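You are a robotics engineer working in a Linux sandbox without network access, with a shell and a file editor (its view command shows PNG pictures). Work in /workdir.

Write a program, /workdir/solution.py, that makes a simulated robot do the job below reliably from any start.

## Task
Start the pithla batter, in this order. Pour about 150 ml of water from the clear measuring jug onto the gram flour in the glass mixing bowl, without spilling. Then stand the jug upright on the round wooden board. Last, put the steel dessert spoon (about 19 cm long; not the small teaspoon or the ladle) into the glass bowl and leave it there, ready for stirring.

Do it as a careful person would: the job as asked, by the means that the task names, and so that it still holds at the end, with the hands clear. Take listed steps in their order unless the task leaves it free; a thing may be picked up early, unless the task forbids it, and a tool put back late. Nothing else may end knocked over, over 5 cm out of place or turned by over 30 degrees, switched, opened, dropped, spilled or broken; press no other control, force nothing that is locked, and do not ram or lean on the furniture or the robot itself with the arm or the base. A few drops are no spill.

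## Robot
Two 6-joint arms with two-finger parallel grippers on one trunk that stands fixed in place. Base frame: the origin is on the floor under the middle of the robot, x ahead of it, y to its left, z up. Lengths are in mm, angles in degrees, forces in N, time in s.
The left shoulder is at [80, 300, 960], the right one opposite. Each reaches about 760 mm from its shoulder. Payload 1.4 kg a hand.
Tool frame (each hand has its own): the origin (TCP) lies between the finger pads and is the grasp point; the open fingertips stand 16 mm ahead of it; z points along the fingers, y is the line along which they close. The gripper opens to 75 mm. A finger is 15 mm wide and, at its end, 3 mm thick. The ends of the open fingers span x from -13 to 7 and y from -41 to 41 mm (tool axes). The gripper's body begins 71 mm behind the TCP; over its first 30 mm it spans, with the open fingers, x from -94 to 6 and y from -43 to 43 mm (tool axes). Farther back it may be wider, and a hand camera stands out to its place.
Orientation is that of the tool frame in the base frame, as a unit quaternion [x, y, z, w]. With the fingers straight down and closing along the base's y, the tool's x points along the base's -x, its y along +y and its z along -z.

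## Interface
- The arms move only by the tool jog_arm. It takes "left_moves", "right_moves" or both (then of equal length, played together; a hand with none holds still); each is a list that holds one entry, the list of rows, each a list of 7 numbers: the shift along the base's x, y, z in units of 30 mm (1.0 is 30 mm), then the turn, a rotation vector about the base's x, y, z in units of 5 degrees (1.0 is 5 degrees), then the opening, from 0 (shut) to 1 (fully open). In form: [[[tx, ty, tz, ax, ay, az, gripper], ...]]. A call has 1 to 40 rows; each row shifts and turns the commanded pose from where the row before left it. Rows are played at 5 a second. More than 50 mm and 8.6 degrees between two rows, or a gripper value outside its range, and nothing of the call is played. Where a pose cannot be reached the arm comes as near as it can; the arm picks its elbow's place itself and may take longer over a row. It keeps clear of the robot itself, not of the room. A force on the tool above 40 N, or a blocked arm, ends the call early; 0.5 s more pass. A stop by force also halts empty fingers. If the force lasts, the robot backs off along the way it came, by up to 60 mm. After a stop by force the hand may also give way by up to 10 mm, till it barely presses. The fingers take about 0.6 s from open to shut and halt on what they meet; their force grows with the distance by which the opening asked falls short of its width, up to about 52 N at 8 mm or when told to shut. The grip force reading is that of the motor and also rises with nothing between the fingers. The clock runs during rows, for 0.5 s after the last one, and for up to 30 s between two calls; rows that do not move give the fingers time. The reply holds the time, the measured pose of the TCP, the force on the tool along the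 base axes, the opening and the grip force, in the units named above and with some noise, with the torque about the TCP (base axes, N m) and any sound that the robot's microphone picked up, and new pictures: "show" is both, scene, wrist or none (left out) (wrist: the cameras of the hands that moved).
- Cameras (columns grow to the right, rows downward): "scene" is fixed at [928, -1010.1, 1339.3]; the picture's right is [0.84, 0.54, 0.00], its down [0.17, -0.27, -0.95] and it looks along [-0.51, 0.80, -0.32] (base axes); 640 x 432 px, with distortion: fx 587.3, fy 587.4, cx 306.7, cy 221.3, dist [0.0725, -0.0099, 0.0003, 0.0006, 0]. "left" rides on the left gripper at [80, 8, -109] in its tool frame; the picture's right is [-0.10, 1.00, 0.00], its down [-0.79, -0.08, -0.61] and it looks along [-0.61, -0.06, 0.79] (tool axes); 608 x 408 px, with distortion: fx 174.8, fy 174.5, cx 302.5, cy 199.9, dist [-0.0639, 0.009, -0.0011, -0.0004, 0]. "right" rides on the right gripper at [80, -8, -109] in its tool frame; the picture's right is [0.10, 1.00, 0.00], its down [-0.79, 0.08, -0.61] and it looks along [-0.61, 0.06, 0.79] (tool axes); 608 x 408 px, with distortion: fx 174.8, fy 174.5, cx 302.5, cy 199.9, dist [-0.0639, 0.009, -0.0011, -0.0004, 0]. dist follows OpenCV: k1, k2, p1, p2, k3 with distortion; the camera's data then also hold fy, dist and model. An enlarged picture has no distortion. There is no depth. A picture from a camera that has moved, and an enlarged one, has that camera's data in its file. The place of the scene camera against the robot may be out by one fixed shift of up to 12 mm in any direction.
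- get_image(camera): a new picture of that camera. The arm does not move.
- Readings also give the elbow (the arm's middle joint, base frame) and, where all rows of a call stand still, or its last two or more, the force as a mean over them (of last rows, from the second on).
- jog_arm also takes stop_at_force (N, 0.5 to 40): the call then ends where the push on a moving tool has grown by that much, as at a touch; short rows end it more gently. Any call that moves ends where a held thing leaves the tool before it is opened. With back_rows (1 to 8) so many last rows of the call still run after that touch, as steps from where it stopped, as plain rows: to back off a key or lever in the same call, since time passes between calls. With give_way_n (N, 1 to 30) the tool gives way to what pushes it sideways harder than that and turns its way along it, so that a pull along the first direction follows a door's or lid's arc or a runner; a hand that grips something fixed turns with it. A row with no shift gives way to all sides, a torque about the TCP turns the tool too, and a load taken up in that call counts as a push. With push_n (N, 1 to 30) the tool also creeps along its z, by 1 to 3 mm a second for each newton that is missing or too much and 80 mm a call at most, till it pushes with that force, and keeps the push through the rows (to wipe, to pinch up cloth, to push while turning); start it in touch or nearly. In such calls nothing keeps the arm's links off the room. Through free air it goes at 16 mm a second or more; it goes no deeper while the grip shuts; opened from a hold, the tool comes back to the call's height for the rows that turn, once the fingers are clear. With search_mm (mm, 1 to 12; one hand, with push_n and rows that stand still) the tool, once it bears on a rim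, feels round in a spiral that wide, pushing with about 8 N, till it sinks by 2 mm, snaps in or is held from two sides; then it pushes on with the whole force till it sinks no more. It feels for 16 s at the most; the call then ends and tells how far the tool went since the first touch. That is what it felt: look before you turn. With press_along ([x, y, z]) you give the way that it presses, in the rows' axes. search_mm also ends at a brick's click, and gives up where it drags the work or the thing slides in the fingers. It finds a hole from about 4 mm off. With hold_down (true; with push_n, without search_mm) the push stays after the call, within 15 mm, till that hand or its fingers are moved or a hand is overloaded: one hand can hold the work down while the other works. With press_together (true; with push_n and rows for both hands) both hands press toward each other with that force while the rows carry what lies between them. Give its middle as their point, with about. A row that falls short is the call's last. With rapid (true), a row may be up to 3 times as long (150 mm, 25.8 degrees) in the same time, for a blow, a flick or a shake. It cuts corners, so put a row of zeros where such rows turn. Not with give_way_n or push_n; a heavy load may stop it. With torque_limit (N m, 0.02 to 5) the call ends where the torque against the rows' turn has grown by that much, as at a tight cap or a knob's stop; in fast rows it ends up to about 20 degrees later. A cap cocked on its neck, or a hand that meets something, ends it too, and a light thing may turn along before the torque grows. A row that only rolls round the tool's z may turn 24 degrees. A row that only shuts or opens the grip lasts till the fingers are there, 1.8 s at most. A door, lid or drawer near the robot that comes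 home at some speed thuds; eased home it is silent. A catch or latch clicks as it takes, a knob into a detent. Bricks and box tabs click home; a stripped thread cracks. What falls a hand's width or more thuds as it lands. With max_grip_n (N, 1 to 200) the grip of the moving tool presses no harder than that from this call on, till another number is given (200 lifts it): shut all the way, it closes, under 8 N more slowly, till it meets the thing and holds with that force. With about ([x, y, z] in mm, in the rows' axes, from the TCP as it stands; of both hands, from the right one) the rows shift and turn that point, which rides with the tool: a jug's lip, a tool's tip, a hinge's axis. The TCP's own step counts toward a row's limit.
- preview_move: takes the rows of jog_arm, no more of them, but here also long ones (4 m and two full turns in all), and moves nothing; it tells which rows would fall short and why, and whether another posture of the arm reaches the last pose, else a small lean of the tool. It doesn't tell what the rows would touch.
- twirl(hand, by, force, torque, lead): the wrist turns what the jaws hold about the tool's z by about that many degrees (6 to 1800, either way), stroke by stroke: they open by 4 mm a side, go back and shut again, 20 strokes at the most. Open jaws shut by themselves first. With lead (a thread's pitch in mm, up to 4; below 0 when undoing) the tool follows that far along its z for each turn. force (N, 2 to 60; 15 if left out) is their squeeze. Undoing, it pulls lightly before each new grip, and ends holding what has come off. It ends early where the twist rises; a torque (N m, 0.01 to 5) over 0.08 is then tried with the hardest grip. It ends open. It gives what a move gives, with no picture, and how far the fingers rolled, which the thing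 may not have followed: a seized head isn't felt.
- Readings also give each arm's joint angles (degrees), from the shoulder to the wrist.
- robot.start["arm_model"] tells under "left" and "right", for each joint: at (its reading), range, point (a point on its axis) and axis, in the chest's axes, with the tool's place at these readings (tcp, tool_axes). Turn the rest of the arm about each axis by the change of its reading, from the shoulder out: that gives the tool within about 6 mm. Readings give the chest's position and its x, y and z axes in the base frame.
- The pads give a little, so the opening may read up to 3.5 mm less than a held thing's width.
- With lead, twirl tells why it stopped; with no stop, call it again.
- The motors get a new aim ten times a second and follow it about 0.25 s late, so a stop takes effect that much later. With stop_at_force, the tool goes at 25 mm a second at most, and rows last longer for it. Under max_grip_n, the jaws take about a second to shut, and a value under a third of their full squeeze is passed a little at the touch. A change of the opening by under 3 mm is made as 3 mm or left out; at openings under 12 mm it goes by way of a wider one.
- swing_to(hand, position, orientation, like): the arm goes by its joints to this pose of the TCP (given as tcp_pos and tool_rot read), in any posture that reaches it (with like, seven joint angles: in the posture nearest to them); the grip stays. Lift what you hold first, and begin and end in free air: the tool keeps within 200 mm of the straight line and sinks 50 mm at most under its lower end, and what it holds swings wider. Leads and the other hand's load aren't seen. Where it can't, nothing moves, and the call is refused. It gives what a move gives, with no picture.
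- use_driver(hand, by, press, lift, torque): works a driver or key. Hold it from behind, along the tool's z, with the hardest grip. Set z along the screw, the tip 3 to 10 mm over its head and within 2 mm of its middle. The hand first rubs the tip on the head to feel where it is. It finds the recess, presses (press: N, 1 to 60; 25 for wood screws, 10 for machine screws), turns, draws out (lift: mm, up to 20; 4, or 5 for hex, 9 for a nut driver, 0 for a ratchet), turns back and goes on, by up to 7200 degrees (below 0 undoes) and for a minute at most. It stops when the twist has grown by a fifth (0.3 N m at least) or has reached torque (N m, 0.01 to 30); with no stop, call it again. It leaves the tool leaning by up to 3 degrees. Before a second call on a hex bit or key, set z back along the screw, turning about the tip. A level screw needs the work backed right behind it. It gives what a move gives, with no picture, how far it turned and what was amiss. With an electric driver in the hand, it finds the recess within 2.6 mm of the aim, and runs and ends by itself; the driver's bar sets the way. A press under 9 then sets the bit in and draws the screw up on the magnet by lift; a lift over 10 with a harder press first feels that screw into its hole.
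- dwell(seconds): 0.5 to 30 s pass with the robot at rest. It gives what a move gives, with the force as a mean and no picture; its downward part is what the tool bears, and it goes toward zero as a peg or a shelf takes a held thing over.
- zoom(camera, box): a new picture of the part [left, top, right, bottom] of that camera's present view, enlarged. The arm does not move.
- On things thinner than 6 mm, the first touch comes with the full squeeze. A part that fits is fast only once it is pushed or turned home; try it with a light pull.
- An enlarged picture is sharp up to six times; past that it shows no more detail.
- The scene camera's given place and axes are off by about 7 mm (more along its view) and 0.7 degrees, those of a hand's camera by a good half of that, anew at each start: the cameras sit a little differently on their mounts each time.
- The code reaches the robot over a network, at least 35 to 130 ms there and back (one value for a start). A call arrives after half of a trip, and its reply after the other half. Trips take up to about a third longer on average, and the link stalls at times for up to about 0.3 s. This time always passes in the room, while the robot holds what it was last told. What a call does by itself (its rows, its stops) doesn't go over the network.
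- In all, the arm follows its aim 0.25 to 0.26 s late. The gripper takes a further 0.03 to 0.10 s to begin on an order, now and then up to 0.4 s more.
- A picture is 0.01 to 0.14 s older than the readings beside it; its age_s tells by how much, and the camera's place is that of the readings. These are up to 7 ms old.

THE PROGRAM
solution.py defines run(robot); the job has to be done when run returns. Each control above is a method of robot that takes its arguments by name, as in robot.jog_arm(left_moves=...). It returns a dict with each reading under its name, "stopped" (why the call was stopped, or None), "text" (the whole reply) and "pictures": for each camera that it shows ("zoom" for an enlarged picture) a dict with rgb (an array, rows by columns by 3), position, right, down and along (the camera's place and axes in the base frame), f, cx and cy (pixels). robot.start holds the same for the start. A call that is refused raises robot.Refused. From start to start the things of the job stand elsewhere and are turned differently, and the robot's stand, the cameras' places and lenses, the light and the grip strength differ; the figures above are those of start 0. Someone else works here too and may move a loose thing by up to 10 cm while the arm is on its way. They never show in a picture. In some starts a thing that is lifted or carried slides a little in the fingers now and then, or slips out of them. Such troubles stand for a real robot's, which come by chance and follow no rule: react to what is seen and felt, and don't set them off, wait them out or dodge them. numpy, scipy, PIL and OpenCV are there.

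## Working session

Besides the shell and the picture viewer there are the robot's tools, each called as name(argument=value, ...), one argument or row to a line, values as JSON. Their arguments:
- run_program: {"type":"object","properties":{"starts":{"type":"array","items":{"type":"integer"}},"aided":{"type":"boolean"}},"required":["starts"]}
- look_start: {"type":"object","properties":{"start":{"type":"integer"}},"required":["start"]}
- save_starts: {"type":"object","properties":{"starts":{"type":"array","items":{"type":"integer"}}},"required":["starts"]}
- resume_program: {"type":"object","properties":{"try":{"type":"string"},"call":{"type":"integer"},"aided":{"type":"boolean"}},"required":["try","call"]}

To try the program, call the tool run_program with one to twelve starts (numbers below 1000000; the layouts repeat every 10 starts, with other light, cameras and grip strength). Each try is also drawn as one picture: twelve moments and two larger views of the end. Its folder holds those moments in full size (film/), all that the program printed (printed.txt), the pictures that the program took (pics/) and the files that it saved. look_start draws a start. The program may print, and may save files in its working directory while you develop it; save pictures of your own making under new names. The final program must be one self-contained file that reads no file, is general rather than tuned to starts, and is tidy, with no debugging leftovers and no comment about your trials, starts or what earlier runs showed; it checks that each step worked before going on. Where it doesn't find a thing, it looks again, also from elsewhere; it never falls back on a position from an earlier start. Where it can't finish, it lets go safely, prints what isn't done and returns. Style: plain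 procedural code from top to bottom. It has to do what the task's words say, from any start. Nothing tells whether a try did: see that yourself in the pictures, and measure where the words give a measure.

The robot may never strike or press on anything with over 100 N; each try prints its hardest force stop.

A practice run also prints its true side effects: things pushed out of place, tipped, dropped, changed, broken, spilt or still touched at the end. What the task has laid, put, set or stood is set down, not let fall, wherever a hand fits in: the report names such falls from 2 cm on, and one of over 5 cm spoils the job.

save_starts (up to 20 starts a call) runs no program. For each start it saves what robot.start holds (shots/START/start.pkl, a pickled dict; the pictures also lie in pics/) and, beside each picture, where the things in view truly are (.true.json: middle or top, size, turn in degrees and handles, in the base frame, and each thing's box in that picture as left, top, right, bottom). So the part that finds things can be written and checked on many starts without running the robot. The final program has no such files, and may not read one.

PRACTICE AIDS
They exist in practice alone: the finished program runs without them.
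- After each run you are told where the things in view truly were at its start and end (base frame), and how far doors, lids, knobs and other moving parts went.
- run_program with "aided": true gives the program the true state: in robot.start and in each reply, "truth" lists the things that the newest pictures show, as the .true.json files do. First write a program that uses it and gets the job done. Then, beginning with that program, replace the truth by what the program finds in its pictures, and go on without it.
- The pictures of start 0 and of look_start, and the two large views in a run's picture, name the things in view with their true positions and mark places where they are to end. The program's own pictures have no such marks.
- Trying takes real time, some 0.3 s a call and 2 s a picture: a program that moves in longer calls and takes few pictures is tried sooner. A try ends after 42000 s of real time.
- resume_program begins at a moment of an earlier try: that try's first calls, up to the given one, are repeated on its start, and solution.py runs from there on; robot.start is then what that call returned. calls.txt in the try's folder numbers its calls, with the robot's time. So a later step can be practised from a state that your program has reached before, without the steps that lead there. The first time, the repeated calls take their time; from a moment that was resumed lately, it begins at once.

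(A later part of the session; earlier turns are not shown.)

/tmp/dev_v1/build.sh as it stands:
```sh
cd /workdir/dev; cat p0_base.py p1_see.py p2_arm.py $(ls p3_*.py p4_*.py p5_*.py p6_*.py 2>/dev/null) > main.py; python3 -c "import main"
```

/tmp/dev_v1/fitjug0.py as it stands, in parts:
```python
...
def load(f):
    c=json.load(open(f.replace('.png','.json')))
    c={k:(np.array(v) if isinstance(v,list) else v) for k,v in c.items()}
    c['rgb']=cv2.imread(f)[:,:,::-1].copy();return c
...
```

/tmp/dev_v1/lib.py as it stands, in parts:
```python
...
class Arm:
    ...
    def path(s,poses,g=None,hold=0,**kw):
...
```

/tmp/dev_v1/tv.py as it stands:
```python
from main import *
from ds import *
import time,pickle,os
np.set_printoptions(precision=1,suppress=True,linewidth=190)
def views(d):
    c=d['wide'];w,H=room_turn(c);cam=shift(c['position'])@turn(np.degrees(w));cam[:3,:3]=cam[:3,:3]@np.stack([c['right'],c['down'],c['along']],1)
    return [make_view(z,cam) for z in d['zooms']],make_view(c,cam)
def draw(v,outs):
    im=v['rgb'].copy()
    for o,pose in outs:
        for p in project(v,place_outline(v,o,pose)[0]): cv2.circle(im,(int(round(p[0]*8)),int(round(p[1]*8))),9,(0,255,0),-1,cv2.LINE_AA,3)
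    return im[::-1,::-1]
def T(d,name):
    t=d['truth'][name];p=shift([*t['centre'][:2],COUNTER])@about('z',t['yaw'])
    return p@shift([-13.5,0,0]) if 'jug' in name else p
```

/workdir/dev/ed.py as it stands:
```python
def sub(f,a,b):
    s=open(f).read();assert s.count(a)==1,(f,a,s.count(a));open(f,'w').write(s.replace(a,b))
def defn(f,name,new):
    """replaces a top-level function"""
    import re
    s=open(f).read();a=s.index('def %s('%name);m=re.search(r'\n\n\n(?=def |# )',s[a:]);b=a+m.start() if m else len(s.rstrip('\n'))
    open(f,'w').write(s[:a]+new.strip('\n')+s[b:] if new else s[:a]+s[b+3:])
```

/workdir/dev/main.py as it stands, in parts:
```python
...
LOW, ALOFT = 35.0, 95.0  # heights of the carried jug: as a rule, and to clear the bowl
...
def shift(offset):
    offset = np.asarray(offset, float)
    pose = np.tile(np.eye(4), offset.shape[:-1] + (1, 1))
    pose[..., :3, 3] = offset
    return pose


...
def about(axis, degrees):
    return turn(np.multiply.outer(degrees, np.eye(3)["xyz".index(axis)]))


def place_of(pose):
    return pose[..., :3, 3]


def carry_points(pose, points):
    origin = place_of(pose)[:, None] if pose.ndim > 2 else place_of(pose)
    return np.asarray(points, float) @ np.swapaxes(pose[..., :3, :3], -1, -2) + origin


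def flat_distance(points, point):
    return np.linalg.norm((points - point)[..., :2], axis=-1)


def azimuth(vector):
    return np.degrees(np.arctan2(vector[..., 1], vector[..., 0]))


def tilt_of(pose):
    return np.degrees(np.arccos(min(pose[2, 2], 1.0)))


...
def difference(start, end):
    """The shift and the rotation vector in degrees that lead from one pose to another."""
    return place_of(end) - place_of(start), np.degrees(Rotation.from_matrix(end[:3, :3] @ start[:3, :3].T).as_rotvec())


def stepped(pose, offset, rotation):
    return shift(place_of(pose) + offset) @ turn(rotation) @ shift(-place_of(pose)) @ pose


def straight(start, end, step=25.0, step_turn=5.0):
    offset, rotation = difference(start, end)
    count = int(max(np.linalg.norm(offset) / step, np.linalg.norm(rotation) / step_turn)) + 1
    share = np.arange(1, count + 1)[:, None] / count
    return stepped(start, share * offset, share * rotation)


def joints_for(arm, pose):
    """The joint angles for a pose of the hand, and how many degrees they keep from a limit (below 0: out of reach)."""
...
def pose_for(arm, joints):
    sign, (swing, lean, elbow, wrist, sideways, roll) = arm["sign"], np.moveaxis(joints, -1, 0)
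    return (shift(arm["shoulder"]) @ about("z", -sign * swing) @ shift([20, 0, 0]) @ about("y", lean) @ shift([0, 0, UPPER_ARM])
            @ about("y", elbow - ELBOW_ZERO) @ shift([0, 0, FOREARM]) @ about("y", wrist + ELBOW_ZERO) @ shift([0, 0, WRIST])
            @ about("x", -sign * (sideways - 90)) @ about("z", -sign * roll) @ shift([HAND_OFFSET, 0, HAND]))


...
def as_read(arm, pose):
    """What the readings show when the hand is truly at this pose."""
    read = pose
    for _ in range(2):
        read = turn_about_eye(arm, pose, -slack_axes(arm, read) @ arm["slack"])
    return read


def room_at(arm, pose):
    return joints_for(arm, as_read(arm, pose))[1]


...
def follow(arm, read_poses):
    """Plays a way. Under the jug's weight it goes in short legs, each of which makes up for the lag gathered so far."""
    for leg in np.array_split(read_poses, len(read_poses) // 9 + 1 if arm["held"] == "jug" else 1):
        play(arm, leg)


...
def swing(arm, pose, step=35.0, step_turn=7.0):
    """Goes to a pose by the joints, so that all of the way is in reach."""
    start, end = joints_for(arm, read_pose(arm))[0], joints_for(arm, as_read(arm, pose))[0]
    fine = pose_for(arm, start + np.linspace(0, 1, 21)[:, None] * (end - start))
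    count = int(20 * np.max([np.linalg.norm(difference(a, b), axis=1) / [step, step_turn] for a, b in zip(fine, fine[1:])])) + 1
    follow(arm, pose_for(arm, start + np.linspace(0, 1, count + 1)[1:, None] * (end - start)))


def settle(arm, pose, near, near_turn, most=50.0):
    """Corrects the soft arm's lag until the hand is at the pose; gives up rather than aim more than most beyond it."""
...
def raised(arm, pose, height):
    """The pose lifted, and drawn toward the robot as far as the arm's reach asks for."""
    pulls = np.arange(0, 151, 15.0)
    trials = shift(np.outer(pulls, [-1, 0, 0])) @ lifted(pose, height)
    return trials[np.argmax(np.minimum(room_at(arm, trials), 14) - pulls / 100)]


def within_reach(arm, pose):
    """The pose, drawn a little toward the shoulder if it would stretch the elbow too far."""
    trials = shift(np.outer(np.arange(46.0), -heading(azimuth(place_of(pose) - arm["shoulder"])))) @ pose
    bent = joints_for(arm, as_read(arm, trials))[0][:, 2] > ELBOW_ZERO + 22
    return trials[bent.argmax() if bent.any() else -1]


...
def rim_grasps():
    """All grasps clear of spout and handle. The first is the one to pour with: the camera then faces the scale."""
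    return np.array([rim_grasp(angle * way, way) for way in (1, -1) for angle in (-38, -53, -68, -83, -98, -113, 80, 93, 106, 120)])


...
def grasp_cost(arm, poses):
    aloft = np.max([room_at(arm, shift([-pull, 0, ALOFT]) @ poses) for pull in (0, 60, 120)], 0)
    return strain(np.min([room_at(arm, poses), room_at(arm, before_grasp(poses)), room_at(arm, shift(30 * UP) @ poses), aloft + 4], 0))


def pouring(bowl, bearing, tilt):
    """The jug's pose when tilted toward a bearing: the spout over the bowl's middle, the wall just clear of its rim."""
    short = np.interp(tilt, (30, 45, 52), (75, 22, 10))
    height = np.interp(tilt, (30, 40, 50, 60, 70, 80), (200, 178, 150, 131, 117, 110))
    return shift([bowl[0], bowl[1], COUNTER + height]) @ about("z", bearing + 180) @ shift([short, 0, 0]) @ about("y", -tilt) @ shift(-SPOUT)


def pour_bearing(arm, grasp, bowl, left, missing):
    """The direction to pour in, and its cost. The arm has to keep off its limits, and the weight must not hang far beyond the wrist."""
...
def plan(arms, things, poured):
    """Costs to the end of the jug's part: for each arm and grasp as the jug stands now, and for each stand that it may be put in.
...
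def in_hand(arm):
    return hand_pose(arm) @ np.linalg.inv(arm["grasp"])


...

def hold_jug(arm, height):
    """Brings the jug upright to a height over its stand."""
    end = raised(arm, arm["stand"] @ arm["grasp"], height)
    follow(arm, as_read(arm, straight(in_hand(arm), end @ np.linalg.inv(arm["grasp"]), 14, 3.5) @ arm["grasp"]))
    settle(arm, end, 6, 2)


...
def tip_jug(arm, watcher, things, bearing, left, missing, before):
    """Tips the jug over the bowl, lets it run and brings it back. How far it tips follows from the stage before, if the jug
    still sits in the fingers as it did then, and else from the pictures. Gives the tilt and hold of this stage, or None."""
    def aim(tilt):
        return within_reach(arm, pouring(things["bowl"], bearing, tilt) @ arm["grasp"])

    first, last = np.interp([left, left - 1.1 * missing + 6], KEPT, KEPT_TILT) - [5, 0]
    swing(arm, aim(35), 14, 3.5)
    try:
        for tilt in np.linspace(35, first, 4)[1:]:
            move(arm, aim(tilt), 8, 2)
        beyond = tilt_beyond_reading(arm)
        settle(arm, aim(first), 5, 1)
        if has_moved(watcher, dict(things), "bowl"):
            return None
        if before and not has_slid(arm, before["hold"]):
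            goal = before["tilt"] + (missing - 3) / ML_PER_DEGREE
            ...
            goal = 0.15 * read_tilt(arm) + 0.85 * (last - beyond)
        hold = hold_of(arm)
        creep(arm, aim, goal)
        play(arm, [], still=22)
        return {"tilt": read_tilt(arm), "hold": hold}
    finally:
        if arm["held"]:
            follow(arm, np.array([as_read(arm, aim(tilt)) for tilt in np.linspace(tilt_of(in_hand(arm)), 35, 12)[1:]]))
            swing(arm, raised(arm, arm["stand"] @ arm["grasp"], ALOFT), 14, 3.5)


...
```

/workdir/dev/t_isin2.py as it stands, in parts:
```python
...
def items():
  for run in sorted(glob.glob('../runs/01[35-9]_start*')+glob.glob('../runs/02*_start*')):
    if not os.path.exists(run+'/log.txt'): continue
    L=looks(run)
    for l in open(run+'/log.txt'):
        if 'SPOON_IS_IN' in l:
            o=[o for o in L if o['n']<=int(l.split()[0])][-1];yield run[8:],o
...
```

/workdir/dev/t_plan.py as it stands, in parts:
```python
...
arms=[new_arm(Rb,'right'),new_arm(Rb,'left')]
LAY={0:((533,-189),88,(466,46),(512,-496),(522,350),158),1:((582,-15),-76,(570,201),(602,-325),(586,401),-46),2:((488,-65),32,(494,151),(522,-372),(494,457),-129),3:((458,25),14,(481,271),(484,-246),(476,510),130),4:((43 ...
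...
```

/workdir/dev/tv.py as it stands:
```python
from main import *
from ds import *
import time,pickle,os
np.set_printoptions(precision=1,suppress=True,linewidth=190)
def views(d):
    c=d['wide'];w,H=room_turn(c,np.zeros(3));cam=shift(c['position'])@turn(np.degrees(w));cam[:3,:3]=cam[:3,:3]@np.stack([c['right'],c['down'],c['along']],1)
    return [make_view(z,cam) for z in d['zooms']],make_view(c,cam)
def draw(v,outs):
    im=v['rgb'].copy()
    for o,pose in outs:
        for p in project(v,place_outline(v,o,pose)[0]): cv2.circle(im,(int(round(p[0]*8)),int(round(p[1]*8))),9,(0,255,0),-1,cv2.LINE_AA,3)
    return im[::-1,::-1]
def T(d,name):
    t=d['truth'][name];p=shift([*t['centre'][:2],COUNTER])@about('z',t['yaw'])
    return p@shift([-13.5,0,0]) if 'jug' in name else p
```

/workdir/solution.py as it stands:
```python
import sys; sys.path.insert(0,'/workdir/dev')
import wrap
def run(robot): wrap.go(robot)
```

View /workdir/runs/028_start69/film.png

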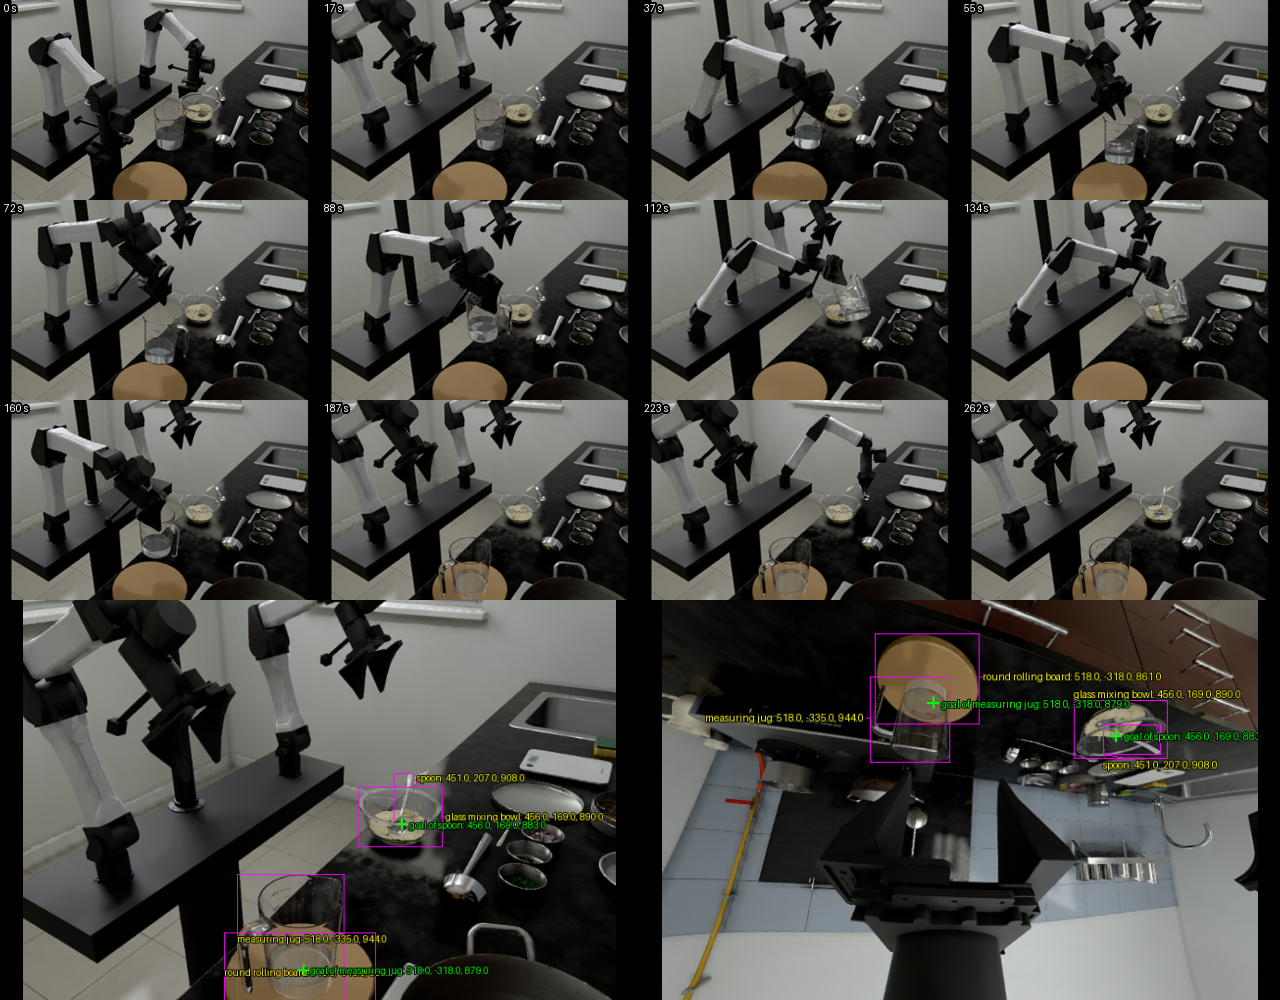

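```bash
cd /workdir; cp dev/main.py solution.py; cat > dev/t_lad28.py <<'E'
import pickle,sys,numpy as np
sys.path.insert(0,'/workdir/dev')
c=pickle.load(open(sys.argv[1]+'/calls.pkl','rb'))
last=None
for i,(n,kw,r) in enumerate(c):
    T={t['name']:t for t in r.get('truth') or []}
    l=T.get('ladle'); j=T.get('measuring jug')
    if l and (l['centre'],l['yaw'])!=last: print(i+1,r.get('time'),'ladle',l['centre'],l['yaw'],l.get('size'));last=(l['centre'],l['yaw'])
    if 36<i<76 and n=='jog_arm': print('  ',i+1,r['time'],{k:len(v[0]) for k,v in kw.items() if 'moves' in k},r['right_tcp_pos'],r['right_ft_force'],j and (j['centre'],j['tilt'],j['yaw']))
E
python3 dev/t_lad28.py runs/028_start69; cat dev/lad.py | head -30
```

```text
13 71.0 ladle [635.0, 100.0, 894.0] -86.0 [309.0, 82.0, 87.0]
   38 100.2 {'right_moves': 8} [556.5, -117.6, 1038.5] [-9.7, -4.6, -8.9] ([531.0, -99.0, 979.0], 17, -3.0)
39 102.2 ladle [672.0, 104.0, 887.0] -85.0 [309.0, 82.0, 87.0]
   39 102.2 {'right_moves': 7} [584.5, -45.8, 1047.2] [-6.1, -5.4, -9.2] ([581.0, -30.0, 981.0], 30, -17.0)
40 104.3 ladle [659.0, 102.0, 890.0] -86.0 [309.0, 82.0, 87.0]
   40 104.3 {'right_moves': 7} [563.9, 29.5, 1082.6] [-8.9, -11.8, -8.7] ([588.0, 46.0, 1022.0], 39, -42.0)
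   41 105.7 {'right_moves': 4} [541.7, 47.6, 1070.0] [8.4, 11.1, -1.4] ([569.0, 64.0, 1009.0], 42, -43.0)
   42 107.1 {'right_moves': 4} [521.7, 59.9, 1077.4] [5.4, 7.1, -4.1] ([555.0, 72.0, 1020.0], 48, -44.0)
   43 108.4 {'right_moves': 3} [507.0, 68.4, 1092.1] [0.4, -0.1, -1.1] ([545.0, 76.0, 1040.0], 54, -48.0)
   44 109.2 {'right_moves': 1} [507.1, 68.3, 1092.2] [0.7, -0.2, -2.2] ([545.0, 76.0, 1040.0], 54, -48.0)
   46 111.2 {'right_moves': 3} [507.5, 71.0, 1069.1] [-1.0, -1.3, -3.0] ([547.0, 79.0, 1017.0], 54, -50.0)
   47 112.0 {'left_moves': 1} [507.4, 70.9, 1069.0] [-1.5, -0.6, -3.0] ([547.0, 79.0, 1017.0], 54, -50.0)
   49 113.3 {'right_moves': 1} [507.5, 72.4, 1066.9] [-0.5, 0.7, -3.0] ([548.0, 79.0, 1015.0], 55, -49.0)
   50 114.2 {'right_moves': 1} [506.2, 74.1, 1066.1] [-1.6, -3.6, -2.5] ([547.0, 80.0, 1015.0], 57, -49.0)
   51 115.2 {'right_moves': 1} [504.9, 74.9, 1066.4] [4.0, 5.1, -2.4] ([547.0, 79.0, 1016.0], 58, -50.0)
   52 116.0 {'right_moves': 1} [503.5, 76.1, 1065.9] [-1.9, -4.0, -2.8] ([546.0, 79.0, 1017.0], 60, -51.0)
   53 116.8 {'right_moves': 1} [502.1, 77.7, 1065.9] [1.2, 0.5, -3.3] ([546.0, 80.0, 1018.0], 61, -52.0)
   54 117.7 {'right_moves': 1} [501.7, 78.4, 1064.4] [0.4, -2.3, -3.5] ([546.0, 80.0, 1017.0], 62, -52.0)
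   55 118.5 {'right_moves': 1} [501.4, 78.6, 1065.1] [1.7, 0.3, -1.2] ([546.0, 80.0, 1017.0], 62, -52.0)
   56 119.3 {'right_moves': 1} [501.0, 78.2, 1067.4] [3.3, 3.3, -2.8] ([546.0, 80.0, 1020.0], 62, -53.0)
   57 120.1 {'right_moves': 1} [500.7, 78.6, 1067.1] [0.5, -0.7, -1.8] ([545.0, 80.0, 1020.0], 62, -53.0)
   58 121.0 {'right_moves': 1} [500.7, 78.1, 1069.0] [0.0, -0.7, -2.7] ([545.0, 79.0, 1022.0], 63, -54.0)
   59 121.8 {'right_moves': 1} [500.6, 78.1, 1068.8] [0.8, -1.1, -2.0] ([545.0, 79.0, 1022.0], 63, -54.0)
   61 123.5 {'right_moves': 1} [499.7, 78.8, 1069.0] [-0.5, -2.4, -1.7] ([545.0, 80.0, 1023.0], 63, -54.0)
   62 124.3 {'right_moves': 1} [499.6, 78.8, 1069.0] [0.2, -2.5, -1.9] ([545.0, 80.0, 1023.0], 63, -54.0)
   64 126.0 {'right_moves': 1} [498.4, 79.5, 1069.0] [-2.1, -5.0, -1.6] ([544.0, 80.0, 1024.0], 64, -55.0)
   65 126.9 {'right_moves': 1} [497.7, 79.9, 1066.6] [-2.6, -5.3, -3.9] ([543.0, 79.0, 1022.0], 64, -55.0)
   66 131.9 {'right_moves': 22} [497.6, 80.1, 1067.1] [-2.1, -3.4, -2.9] ([543.0, 80.0, 1022.0], 64, -55.0)
   67 133.8 {'right_moves': 6} [517.3, 71.5, 1057.8] [2.2, 1.8, -5.5] ([548.0, 84.0, 998.0], 49, -41.0)
   68 135.4 {'right_moves': 5} [552.0, 24.3, 1098.7] [-2.5, -2.7, -4.8] ([576.0, 50.0, 1037.0], 34, -45.0)
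   69 137.7 {'right_moves': 8} [572.4, -58.2, 1057.6] [-7.1, -4.5, -11.0] ([566.0, -33.0, 990.0], 24, -21.0)
   70 140.2 {'right_moves': 8} [554.4, -128.3, 1060.0] [12.3, 4.0, 2.0] ([529.0, -101.0, 1000.0], 13, -4.0)
   71 142.2 {'right_moves': 7} [515.0, -176.1, 1070.1] [11.2, 0.7, 1.3] ([478.0, -145.0, 1019.0], 2, 8.0)
   72 143.6 {'right_moves': 4} [514.9, -175.7, 1070.3] [4.6, 0.2, -1.2] ([478.0, -144.0, 1019.0], 2, 9.0)
   73 144.4 {'right_moves': 1} [514.9, -175.8, 1070.4] [5.8, 1.1, -0.3] ([478.0, -144.0, 1019.0], 2, 9.0)
   75 146.8 {'right_moves': 4} [514.8, -175.9, 1070.4] [5.9, 0.1, -1.0] ([478.0, -144.0, 1019.0], 2, 9.0)
   76 147.6 {'right_moves': 1} [514.8, -175.9, 1070.4] [6.0, -0.2, -1.0] ([478.0, -145.0, 1019.0], 2, 9.0)
import sys,pickle,glob,numpy as np
for run in sorted(sum((glob.glob('/workdir/runs/'+a) for a in sys.argv[1:]),[])):
    C=pickle.load(open(run+'/calls.pkl','rb'));last={};out=[];gf=[]
    for i,(n,k,r) in enumerate(C,1):
        for s in('left','right'):
            if n=='jog_arm' and 2<r[s+'_grip_width']<9: gf.append(r[s+'_gripper_force'])
        for t in r.get('truth') or []:
            if t['name'] in('ladle','glass mixing bowl','teaspoon'):
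                v=np.array([*t['centre'],t['yaw']])
                if t['name'] in last and np.abs(v-last[t['name']]).max()>1.5: out.append('%d %s %s'%(i,t['name'][:5],(v-last[t['name']]).astype(int).tolist()))
                last[t['name']]=v
    print(run[-11:],'grip %.0f'%np.median(gf),out[:6])
```

```bash
cd /workdir/dev; cat t_plan.py; cat t_sl.py | head -5; grep -h "ladle" ../shots/*/pics/*scene.true.json 2>/dev/null | head -2 | cut -c1-300; ls ../shots | head -30
```

```text
from tv import *
class Rb: start={'chest position':[0,0,960.]}
arms=[new_arm(Rb,'right'),new_arm(Rb,'left')]
LAY={0:((533,-189),88,(466,46),(512,-496),(522,350),158),1:((582,-15),-76,(570,201),(602,-325),(586,401),-46),2:((488,-65),32,(494,151),(522,-372),(494,457),-129),3:((458,25),14,(481,271),(484,-246),(476,510),130),4:((436,-158),-175,(455,92),(461,-502),(407,274),-1),5:((485,5),-15,(453,234),(503,-381),(479,517),81),6:((601,-129),-158,(570,99),(599,-405),(606,358),-26),8:((524,-254),-8,(493,-66),(550,-539),(490,102),24),9:((444,-58),87,(456,169),(518,-317),(447,447),-60)}
def sim(j,yaw,b,bd,verbose=True):
    th={'jug':shift([*j,850])@about('z',yaw)@shift([-13.5,0,0]),'bowl':np.array([*b,850.]),'board':np.array([*bd,850.])};poured=False;out=[];worst=0
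    for k in range(6):
        st=plan(arms,th,poured);a=arms[st['arm']];G=st['grasp'];c0=grasp_cost(a,th['jug']@G);txt='%s az%.0f c%.1f'%(a['side'][0],azimuth((th['jug']@G)[:3,2]),c0);worst=max(worst,c0)
        if st['pours']:
            f,c=pour_bearing(a,G,th['bowl'],450,150);txt+=' POUR %.0f c%.1f'%(f,c)+'/%.0f c%.1f'%pour_bearing(a,G,th['bowl'],310,150);poured=True;st=plan(arms,th,True);worst=max(worst,c)
        gc=grasp_cost(a,st['stands']@G);i=np.argmin(gc+st['rest']);W=low_way(th,th['jug'],st['stands'][i]);txt+=' [gap %.0f/%.0f room %.0f pull %.0f]'%(gaps(th,W)[0].min(),gaps(th,W)[1].min(),room_at(a,W@G).min(),(np.linspace(W[0,0,3],W[-1,0,3],len(W))-W[:,0,3]).max());th['jug']=st['stands'][i];worst=max(worst,gc[i])
        out.append(txt+' -> (%.0f,%.0f)%.0f c%.1f'%(*th['jug'][:2,3],azimuth(th['jug'][:3,0]),gc[i]))
        if poured and st['on_board'][i]: break
    return out,worst
if __name__=='__main__':
  for k,l in LAY.items():
    t=time.time();print(k,' | '.join(sim(*l[:4])[0]),'%.0fs'%(time.time()-t))
from t_w import *
def follow2(view,pose):
    fits=[follow_jug(view,pose,4.0)]
    if fits[0][1]<0.52:
        fits+=[follow_jug(view,p,4.0) for p in (fits[0][0],shift(-10*UP)@pose,pose@shift(-18*UP))]
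{"time_s": 0.0, "things": [{"name": "measuring jug", "centre": [582.0, -15.0, 922.0], "size": [173.0, 120.0, 145.0], "yaw": -76.0, "tilt": 0, "foot_top_z": [850.0, 995.0], "handles": [[601.0, -93.0, 930.0]], "box": [225, 193, 279, 268]}, {"name": "glass mixing bowl", "centre": [570.0, 201.0, 890.0],
{"time_s": 0.0, "things": [{"name": "measuring jug", "centre": [488.0, -65.0, 922.0], "size": [173.0, 120.0, 145.0], "yaw": 32.0, "tilt": 0, "foot_top_z": [850.0, 995.0], "handles": [[556.0, -23.0, 930.0]], "box": [333, 210, 420, 308]}, {"name": "glass mixing bowl", "centre": [494.0, 151.0, 890.0], 
0
1
10
11
12
13
14
15
16
18
19
2
3
4
5
6
8
9
```

```bash
cd /workdir/dev; cat > t_way.py <<'E'
from t_plan import *
import json,glob
def ladle(k):
    for f in sorted(glob.glob('/workdir/shots/%d/pics/*.true.json'%k)):
        for t in json.load(open(f))['things']:
            if t['name']=='ladle': return t
PTS=np.concatenate([arc(50,0.,count=16)[:,0],arc(58,144.,count=16)[:,0],[[100,0,27],[100,0,120],[-71,0,144]]])
def swing_way(arm,a,b,n=21):
    s,e=joints_for(arm,a)[0],joints_for(arm,b)[0]
    return pose_for(arm,s+np.linspace(0,1,n)[:,None]*(e-s))
def straight_way(a,b,G,n=21):
    C=shift(72*UP);A,B=a@np.linalg.inv(G)@C,b@np.linalg.inv(G)@C
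    o,r=difference(A,B);sh=np.linspace(0,1,n)[:,None]
    return stepped(A,sh*o,sh*r)@np.linalg.inv(C)@G
def report(arm,W,G,th,lad):
    J=W@np.linalg.inv(G);P=carry_points(J,PTS)
    back=P[...,0]>th['bowl'][0]+115; nb=flat_distance(P,th['bowl'])<100
    return 'room%3.0f low%4.0f low@back%4.0f low@bowl%4.0f xmax%+4.0f tilt%3.0f'%(room_at(arm,W).min(),P[...,2].min()-850,np.min(P[...,2]-850,where=back,initial=999),np.min(P[...,2]-850,where=nb,initial=999),P[...,0].max()-th['bowl'][0],max(tilt_of(j) for j in J))
def cases():
  for k,l in LAY.items():
    j,yaw,b,bd=l[:4]
    th={'jug':shift([*j,850])@about('z',yaw)@shift([-13.5,0,0]),'bowl':np.array([*b,850.]),'board':np.array([*bd,850.])}
    for _ in range(4):
        st=plan(arms,th,False);a=arms[st['arm']];G=st['grasp']
        if st['pours']: break
        gc=grasp_cost(a,st['stands']@G);th['jug']=st['stands'][np.argmin(gc+st['rest'])]
    yield k,th,a,G
  yield 69,{'jug':shift([473,-150,850])@about('z',8),'bowl':np.array([462,164,850.])},arms[0],rim_grasps()[0]
if __name__=='__main__':
  for k,th,a,G in cases():
    lad=ladle(k%10);print(k,a['side'],'jug',place_of(th['jug']).round(),round(azimuth(th['jug'][:3,0])),'bowl',th['bowl'][:2],'ladle',np.subtract(lad['centre'],th['bowl']) if lad else None,lad and lad['yaw'])
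    for full in (330,460):
        f,c=pour_bearing(a,G,th['bowl'],full,150)
        A,B=raised(a,th['jug']@G,ALOFT),within_reach(a,pouring(th['bowl'],f,35)@G)
        print('   b%3.0f swing'%f,report(a,swing_way(a,A,B),G,th,lad),'| straight',report(a,straight_way(A,B,G),G,th,lad))
E
python3 t_way.py
```

```text
0 right jug [ 496. -303.  850.] -36 bowl [466.  46.] ladle None None
   b145 swing room 36 low  69 low@back  70 low@bowl 189 xmax+224 tilt 35 | straight room 36 low  83 low@back  83 low@bowl 189 xmax+217 tilt 35
   b130 swing room 36 low  65 low@back  68 low@bowl 188 xmax+190 tilt 35 | straight room 36 low  83 low@back  87 low@bowl 189 xmax+174 tilt 35
1 left jug [579.  -2. 850.] -76 bowl [570. 201.] ladle [ 177. -101.   44.] -86.0
   b100 swing room 15 low  77 low@back 999 low@bowl 189 xmax +84 tilt 35 | straight room 15 low  83 low@back 999 low@bowl 189 xmax +84 tilt 35
   b 85 swing room 15 low  76 low@back 999 low@bowl 189 xmax +58 tilt 35 | straight room 15 low  83 low@back 999 low@bowl 189 xmax +47 tilt 35
2 right jug [477. -72. 850.] 32 bowl [494. 151.] ladle [163. -51.  44.] -86.0
   b130 swing room 15 low  38 low@back  59 low@bowl 163 xmax+182 tilt 35 | straight room 15 low  83 low@back  87 low@bowl 189 xmax+174 tilt 35
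   b130 swing room 15 low  38 low@back  59 low@bowl 163 xmax+182 tilt 35 | straight room 15 low  83 low@back  87 low@bowl 189 xmax+174 tilt 35
3 left jug [482.  71. 850.] -72 bowl [481. 271.] ladle [ 168. -121.   44.] -86.0
   b110 swing room 32 low  76 low@back 114 low@bowl 189 xmax+117 tilt 35 | straight room 32 low  83 low@back 117 low@bowl 189 xmax+117 tilt 35
   b 90 swing room 32 low  74 low@back 999 low@bowl 189 xmax +75 tilt 35 | straight room 32 low  83 low@back 999 low@bowl 189 xmax +57 tilt 35
4 right jug [ 457. -108.  850.] -84 bowl [455.  92.] ladle [ 195. -122.   44.] -86.0
   b145 swing room 22 low  73 low@back  78 low@bowl 189 xmax+217 tilt 35 | straight room 22 low  83 low@back  83 low@bowl 189 xmax+217 tilt 35
   b130 swing room 22 low  77 low@back  85 low@bowl 189 xmax+174 tilt 35 | straight room 22 low  83 low@back  88 low@bowl 189 xmax+174 tilt 35
5 left jug [473. -15. 850.] -72 bowl [453. 234.] ladle [197. -96.  44.] -86.0
   b105 swing room 22 low  83 low@back 999 low@bowl 189 xmax+107 tilt 35 | straight room 22 low  83 low@back 999 low@bowl 189 xmax+101 tilt 35
   b 85 swing room 22 low  83 low@back 999 low@bowl 189 xmax +93 tilt 35 | straight room 22 low  83 low@back 999 low@bowl 189 xmax +77 tilt 35
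6 right jug [ 584. -151.  850.] -96 bowl [570.  99.] ladle None None
   b125 swing room 12 low  79 low@back  88 low@bowl 189 xmax+161 tilt 35 | straight room 12 low  83 low@back  88 low@bowl 189 xmax+161 tilt 35
   b125 swing room 12 low  79 low@back  88 low@bowl 189 xmax+161 tilt 35 | straight room 12 low  83 low@back  88 low@bowl 189 xmax+161 tilt 35
8 right jug [ 511. -252.  850.] -8 bowl [493. -66.] ladle [207. -58.  44.] -86.0
   b140 swing room 24 low  59 low@back  65 low@bowl 184 xmax+207 tilt 35 | straight room 24 low  83 low@back  83 low@bowl 189 xmax+203 tilt 35
   b120 swing room 24 low  55 low@back  65 low@bowl 181 xmax+166 tilt 35 | straight room 24 low  83 low@back  95 low@bowl 189 xmax+146 tilt 35
9 right jug [443. -71. 850.] 36 bowl [456. 169.] ladle [179. -69.  44.] -86.0
   b135 swing room 17 low  37 low@back  53 low@bowl 165 xmax+197 tilt 35 | straight room 17 low  83 low@back  84 low@bowl 189 xmax+187 tilt 35
   b135 swing room 17 low  37 low@back  53 low@bowl 165 xmax+197 tilt 35 | straight room 17 low  83 low@back  84 low@bowl 189 xmax+187 tilt 35
69 right jug [ 473. -150.  850.] 8 bowl [462. 164.] ladle [173. -64.  44.] -86.0
   b135 swing room 23 low  49 low@back  52 low@bowl 180 xmax+213 tilt 35 | straight room 23 low  83 low@back  84 low@bowl 189 xmax+187 tilt 35
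   b135 swing room 23 low  49 low@back  52 low@bowl 180 xmax+213 tilt 35 | straight room 23 low  83 low@back  84 low@bowl 189 xmax+187 tilt 35
```

```bash
cd /workdir/dev; cat ed.py | head -20; cat > t_way2.py <<'E'
from t_way import *
rng=np.random.default_rng(1);rows=[]
for k,th,a,G in cases():
    for _ in range(40):
        b=th['bowl']+np.append(rng.uniform(-50,50,2),0);J=shift(np.append(rng.uniform(-40,40,2),0))@th['jug']@about('z',rng.uniform(-25,25))
        if flat_distance(place_of(J),b)<160: continue
        g=shift(rng.uniform(0,12)*UP)@G
        f,c=pour_bearing(a,g,b,rng.uniform(300,460),150)
        if c>20 or grasp_cost(a,J@g)>20: continue
        A,B=raised(a,J@g,ALOFT),within_reach(a,pouring(b,f,35)@g)
        W=straight(A@np.linalg.inv(g),B@np.linalg.inv(g),14,3.5)@g
        P=carry_points(W@np.linalg.inv(g),PTS)
        rows.append((k,room_at(a,W).min(),room_at(a,swing_way(a,A,B)).min(),P[...,2].min()-850,np.min(P[...,2]-850,where=flat_distance(P,b)<100,initial=999)))
R=np.array(rows);print(len(R));d=R[:,1]-R[:,2];print(R[np.argsort(d)[:5]].round());print(R[np.argsort(R[:,1])[:5]].round());print(R[:,3].min(),R[:,4].min())
E
python3 t_way2.py
```

```text
def sub(f,a,b):
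    s=open(f).read();assert s.count(a)==1,(f,a,s.count(a));open(f,'w').write(s.replace(a,b))
def defn(f,name,new):
    """replaces a top-level function"""
    import re
    s=open(f).read();a=s.index('def %s('%name);m=re.search(r'\n\n\n(?=def |# )',s[a:]);b=a+m.start() if m else len(s.rstrip('\n'))
    open(f,'w').write(s[:a]+new.strip('\n')+s[b:] if new else s[:a]+s[b+3:])
281
[[  6.  15.  18.  84. 189.]
 [  6.  19.  20.  84. 189.]
 [  4.  24.  25.  84. 189.]
 [  4.  36.  37.  84. 189.]
 [  6.  15.  16.  84. 189.]]
[[  6.   5.   4.  84. 189.]
 [  6.  11.   9.  84. 189.]
 [  6.  11.   9.  84. 189.]
 [  6.  11.   9.  84. 189.]
 [  9.  11.  11.  84. 189.]]
83.62068745247791 188.99999999999977
```

```bash
cd /workdir/dev; python3 - <<'E'
from ed import *
defn('p4_jug.py','hold_jug','''
def take_jug(arm, pose):
    """Brings the hand to a pose so that the jug goes in a straight line, and neither dips nor swings out on the way."""
    follow(arm, as_read(arm, straight(in_hand(arm), pose @ np.linalg.inv(arm["grasp"]), 14, 3.5) @ arm["grasp"]))


def hold_jug(arm, height):
    """Brings the jug upright to a height over its stand."""
    end = raised(arm, arm["stand"] @ arm["grasp"], height)
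    take_jug(arm, end)
    settle(arm, end, 6, 2)
''')
sub('p4_jug.py','    swing(arm, aim(35), 14, 3.5)\n','    take_jug(arm, aim(35))\n')
sub('p4_jug.py','            swing(arm, raised(arm, arm["stand"] @ arm["grasp"], ALOFT), 14, 3.5)\n','            take_jug(arm, raised(arm, arm["stand"] @ arm["grasp"], ALOFT))\n')
sub('p6_run.py','''            swing(arm, raised(arm, arm["stand"] @ arm["grasp"], ALOFT), 14, 3.5)
''','''            way_back = take_jug if arm["held"] == "jug" else swing
            way_back(arm, raised(arm, arm["stand"] @ arm["grasp"], ALOFT))
''')
E
sh build.sh; awk 'length>145{print FILENAME": "FNR": "length}' main.py; python3 -m pyflakes main.py 2>&1 | head; grep -n "swing(" main.py; cp main.py ../solution.py; cp main.py main_final2.py
```

```text
python3.13: No module named pyflakes
471:def swing(arm, pose, step=35.0, step_turn=7.0):
541:    swing(arm, home(arm))
816:                swing(arm, viewpoint(arm, np.array([530, across * arm["sign"], COUNTER]), aside * arm["sign"]))
965:    swing(arm, raised(arm, jug @ before_grasp(grasp), 45))
1227:    swing(arm, raised(arm, spoon @ grasp, 120))
1279:        swing(arm, over @ arm["grasp"], 20, 5)
1298:        swing(arm, trials[np.argmax(room_at(arm, trials) > 12)])
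```

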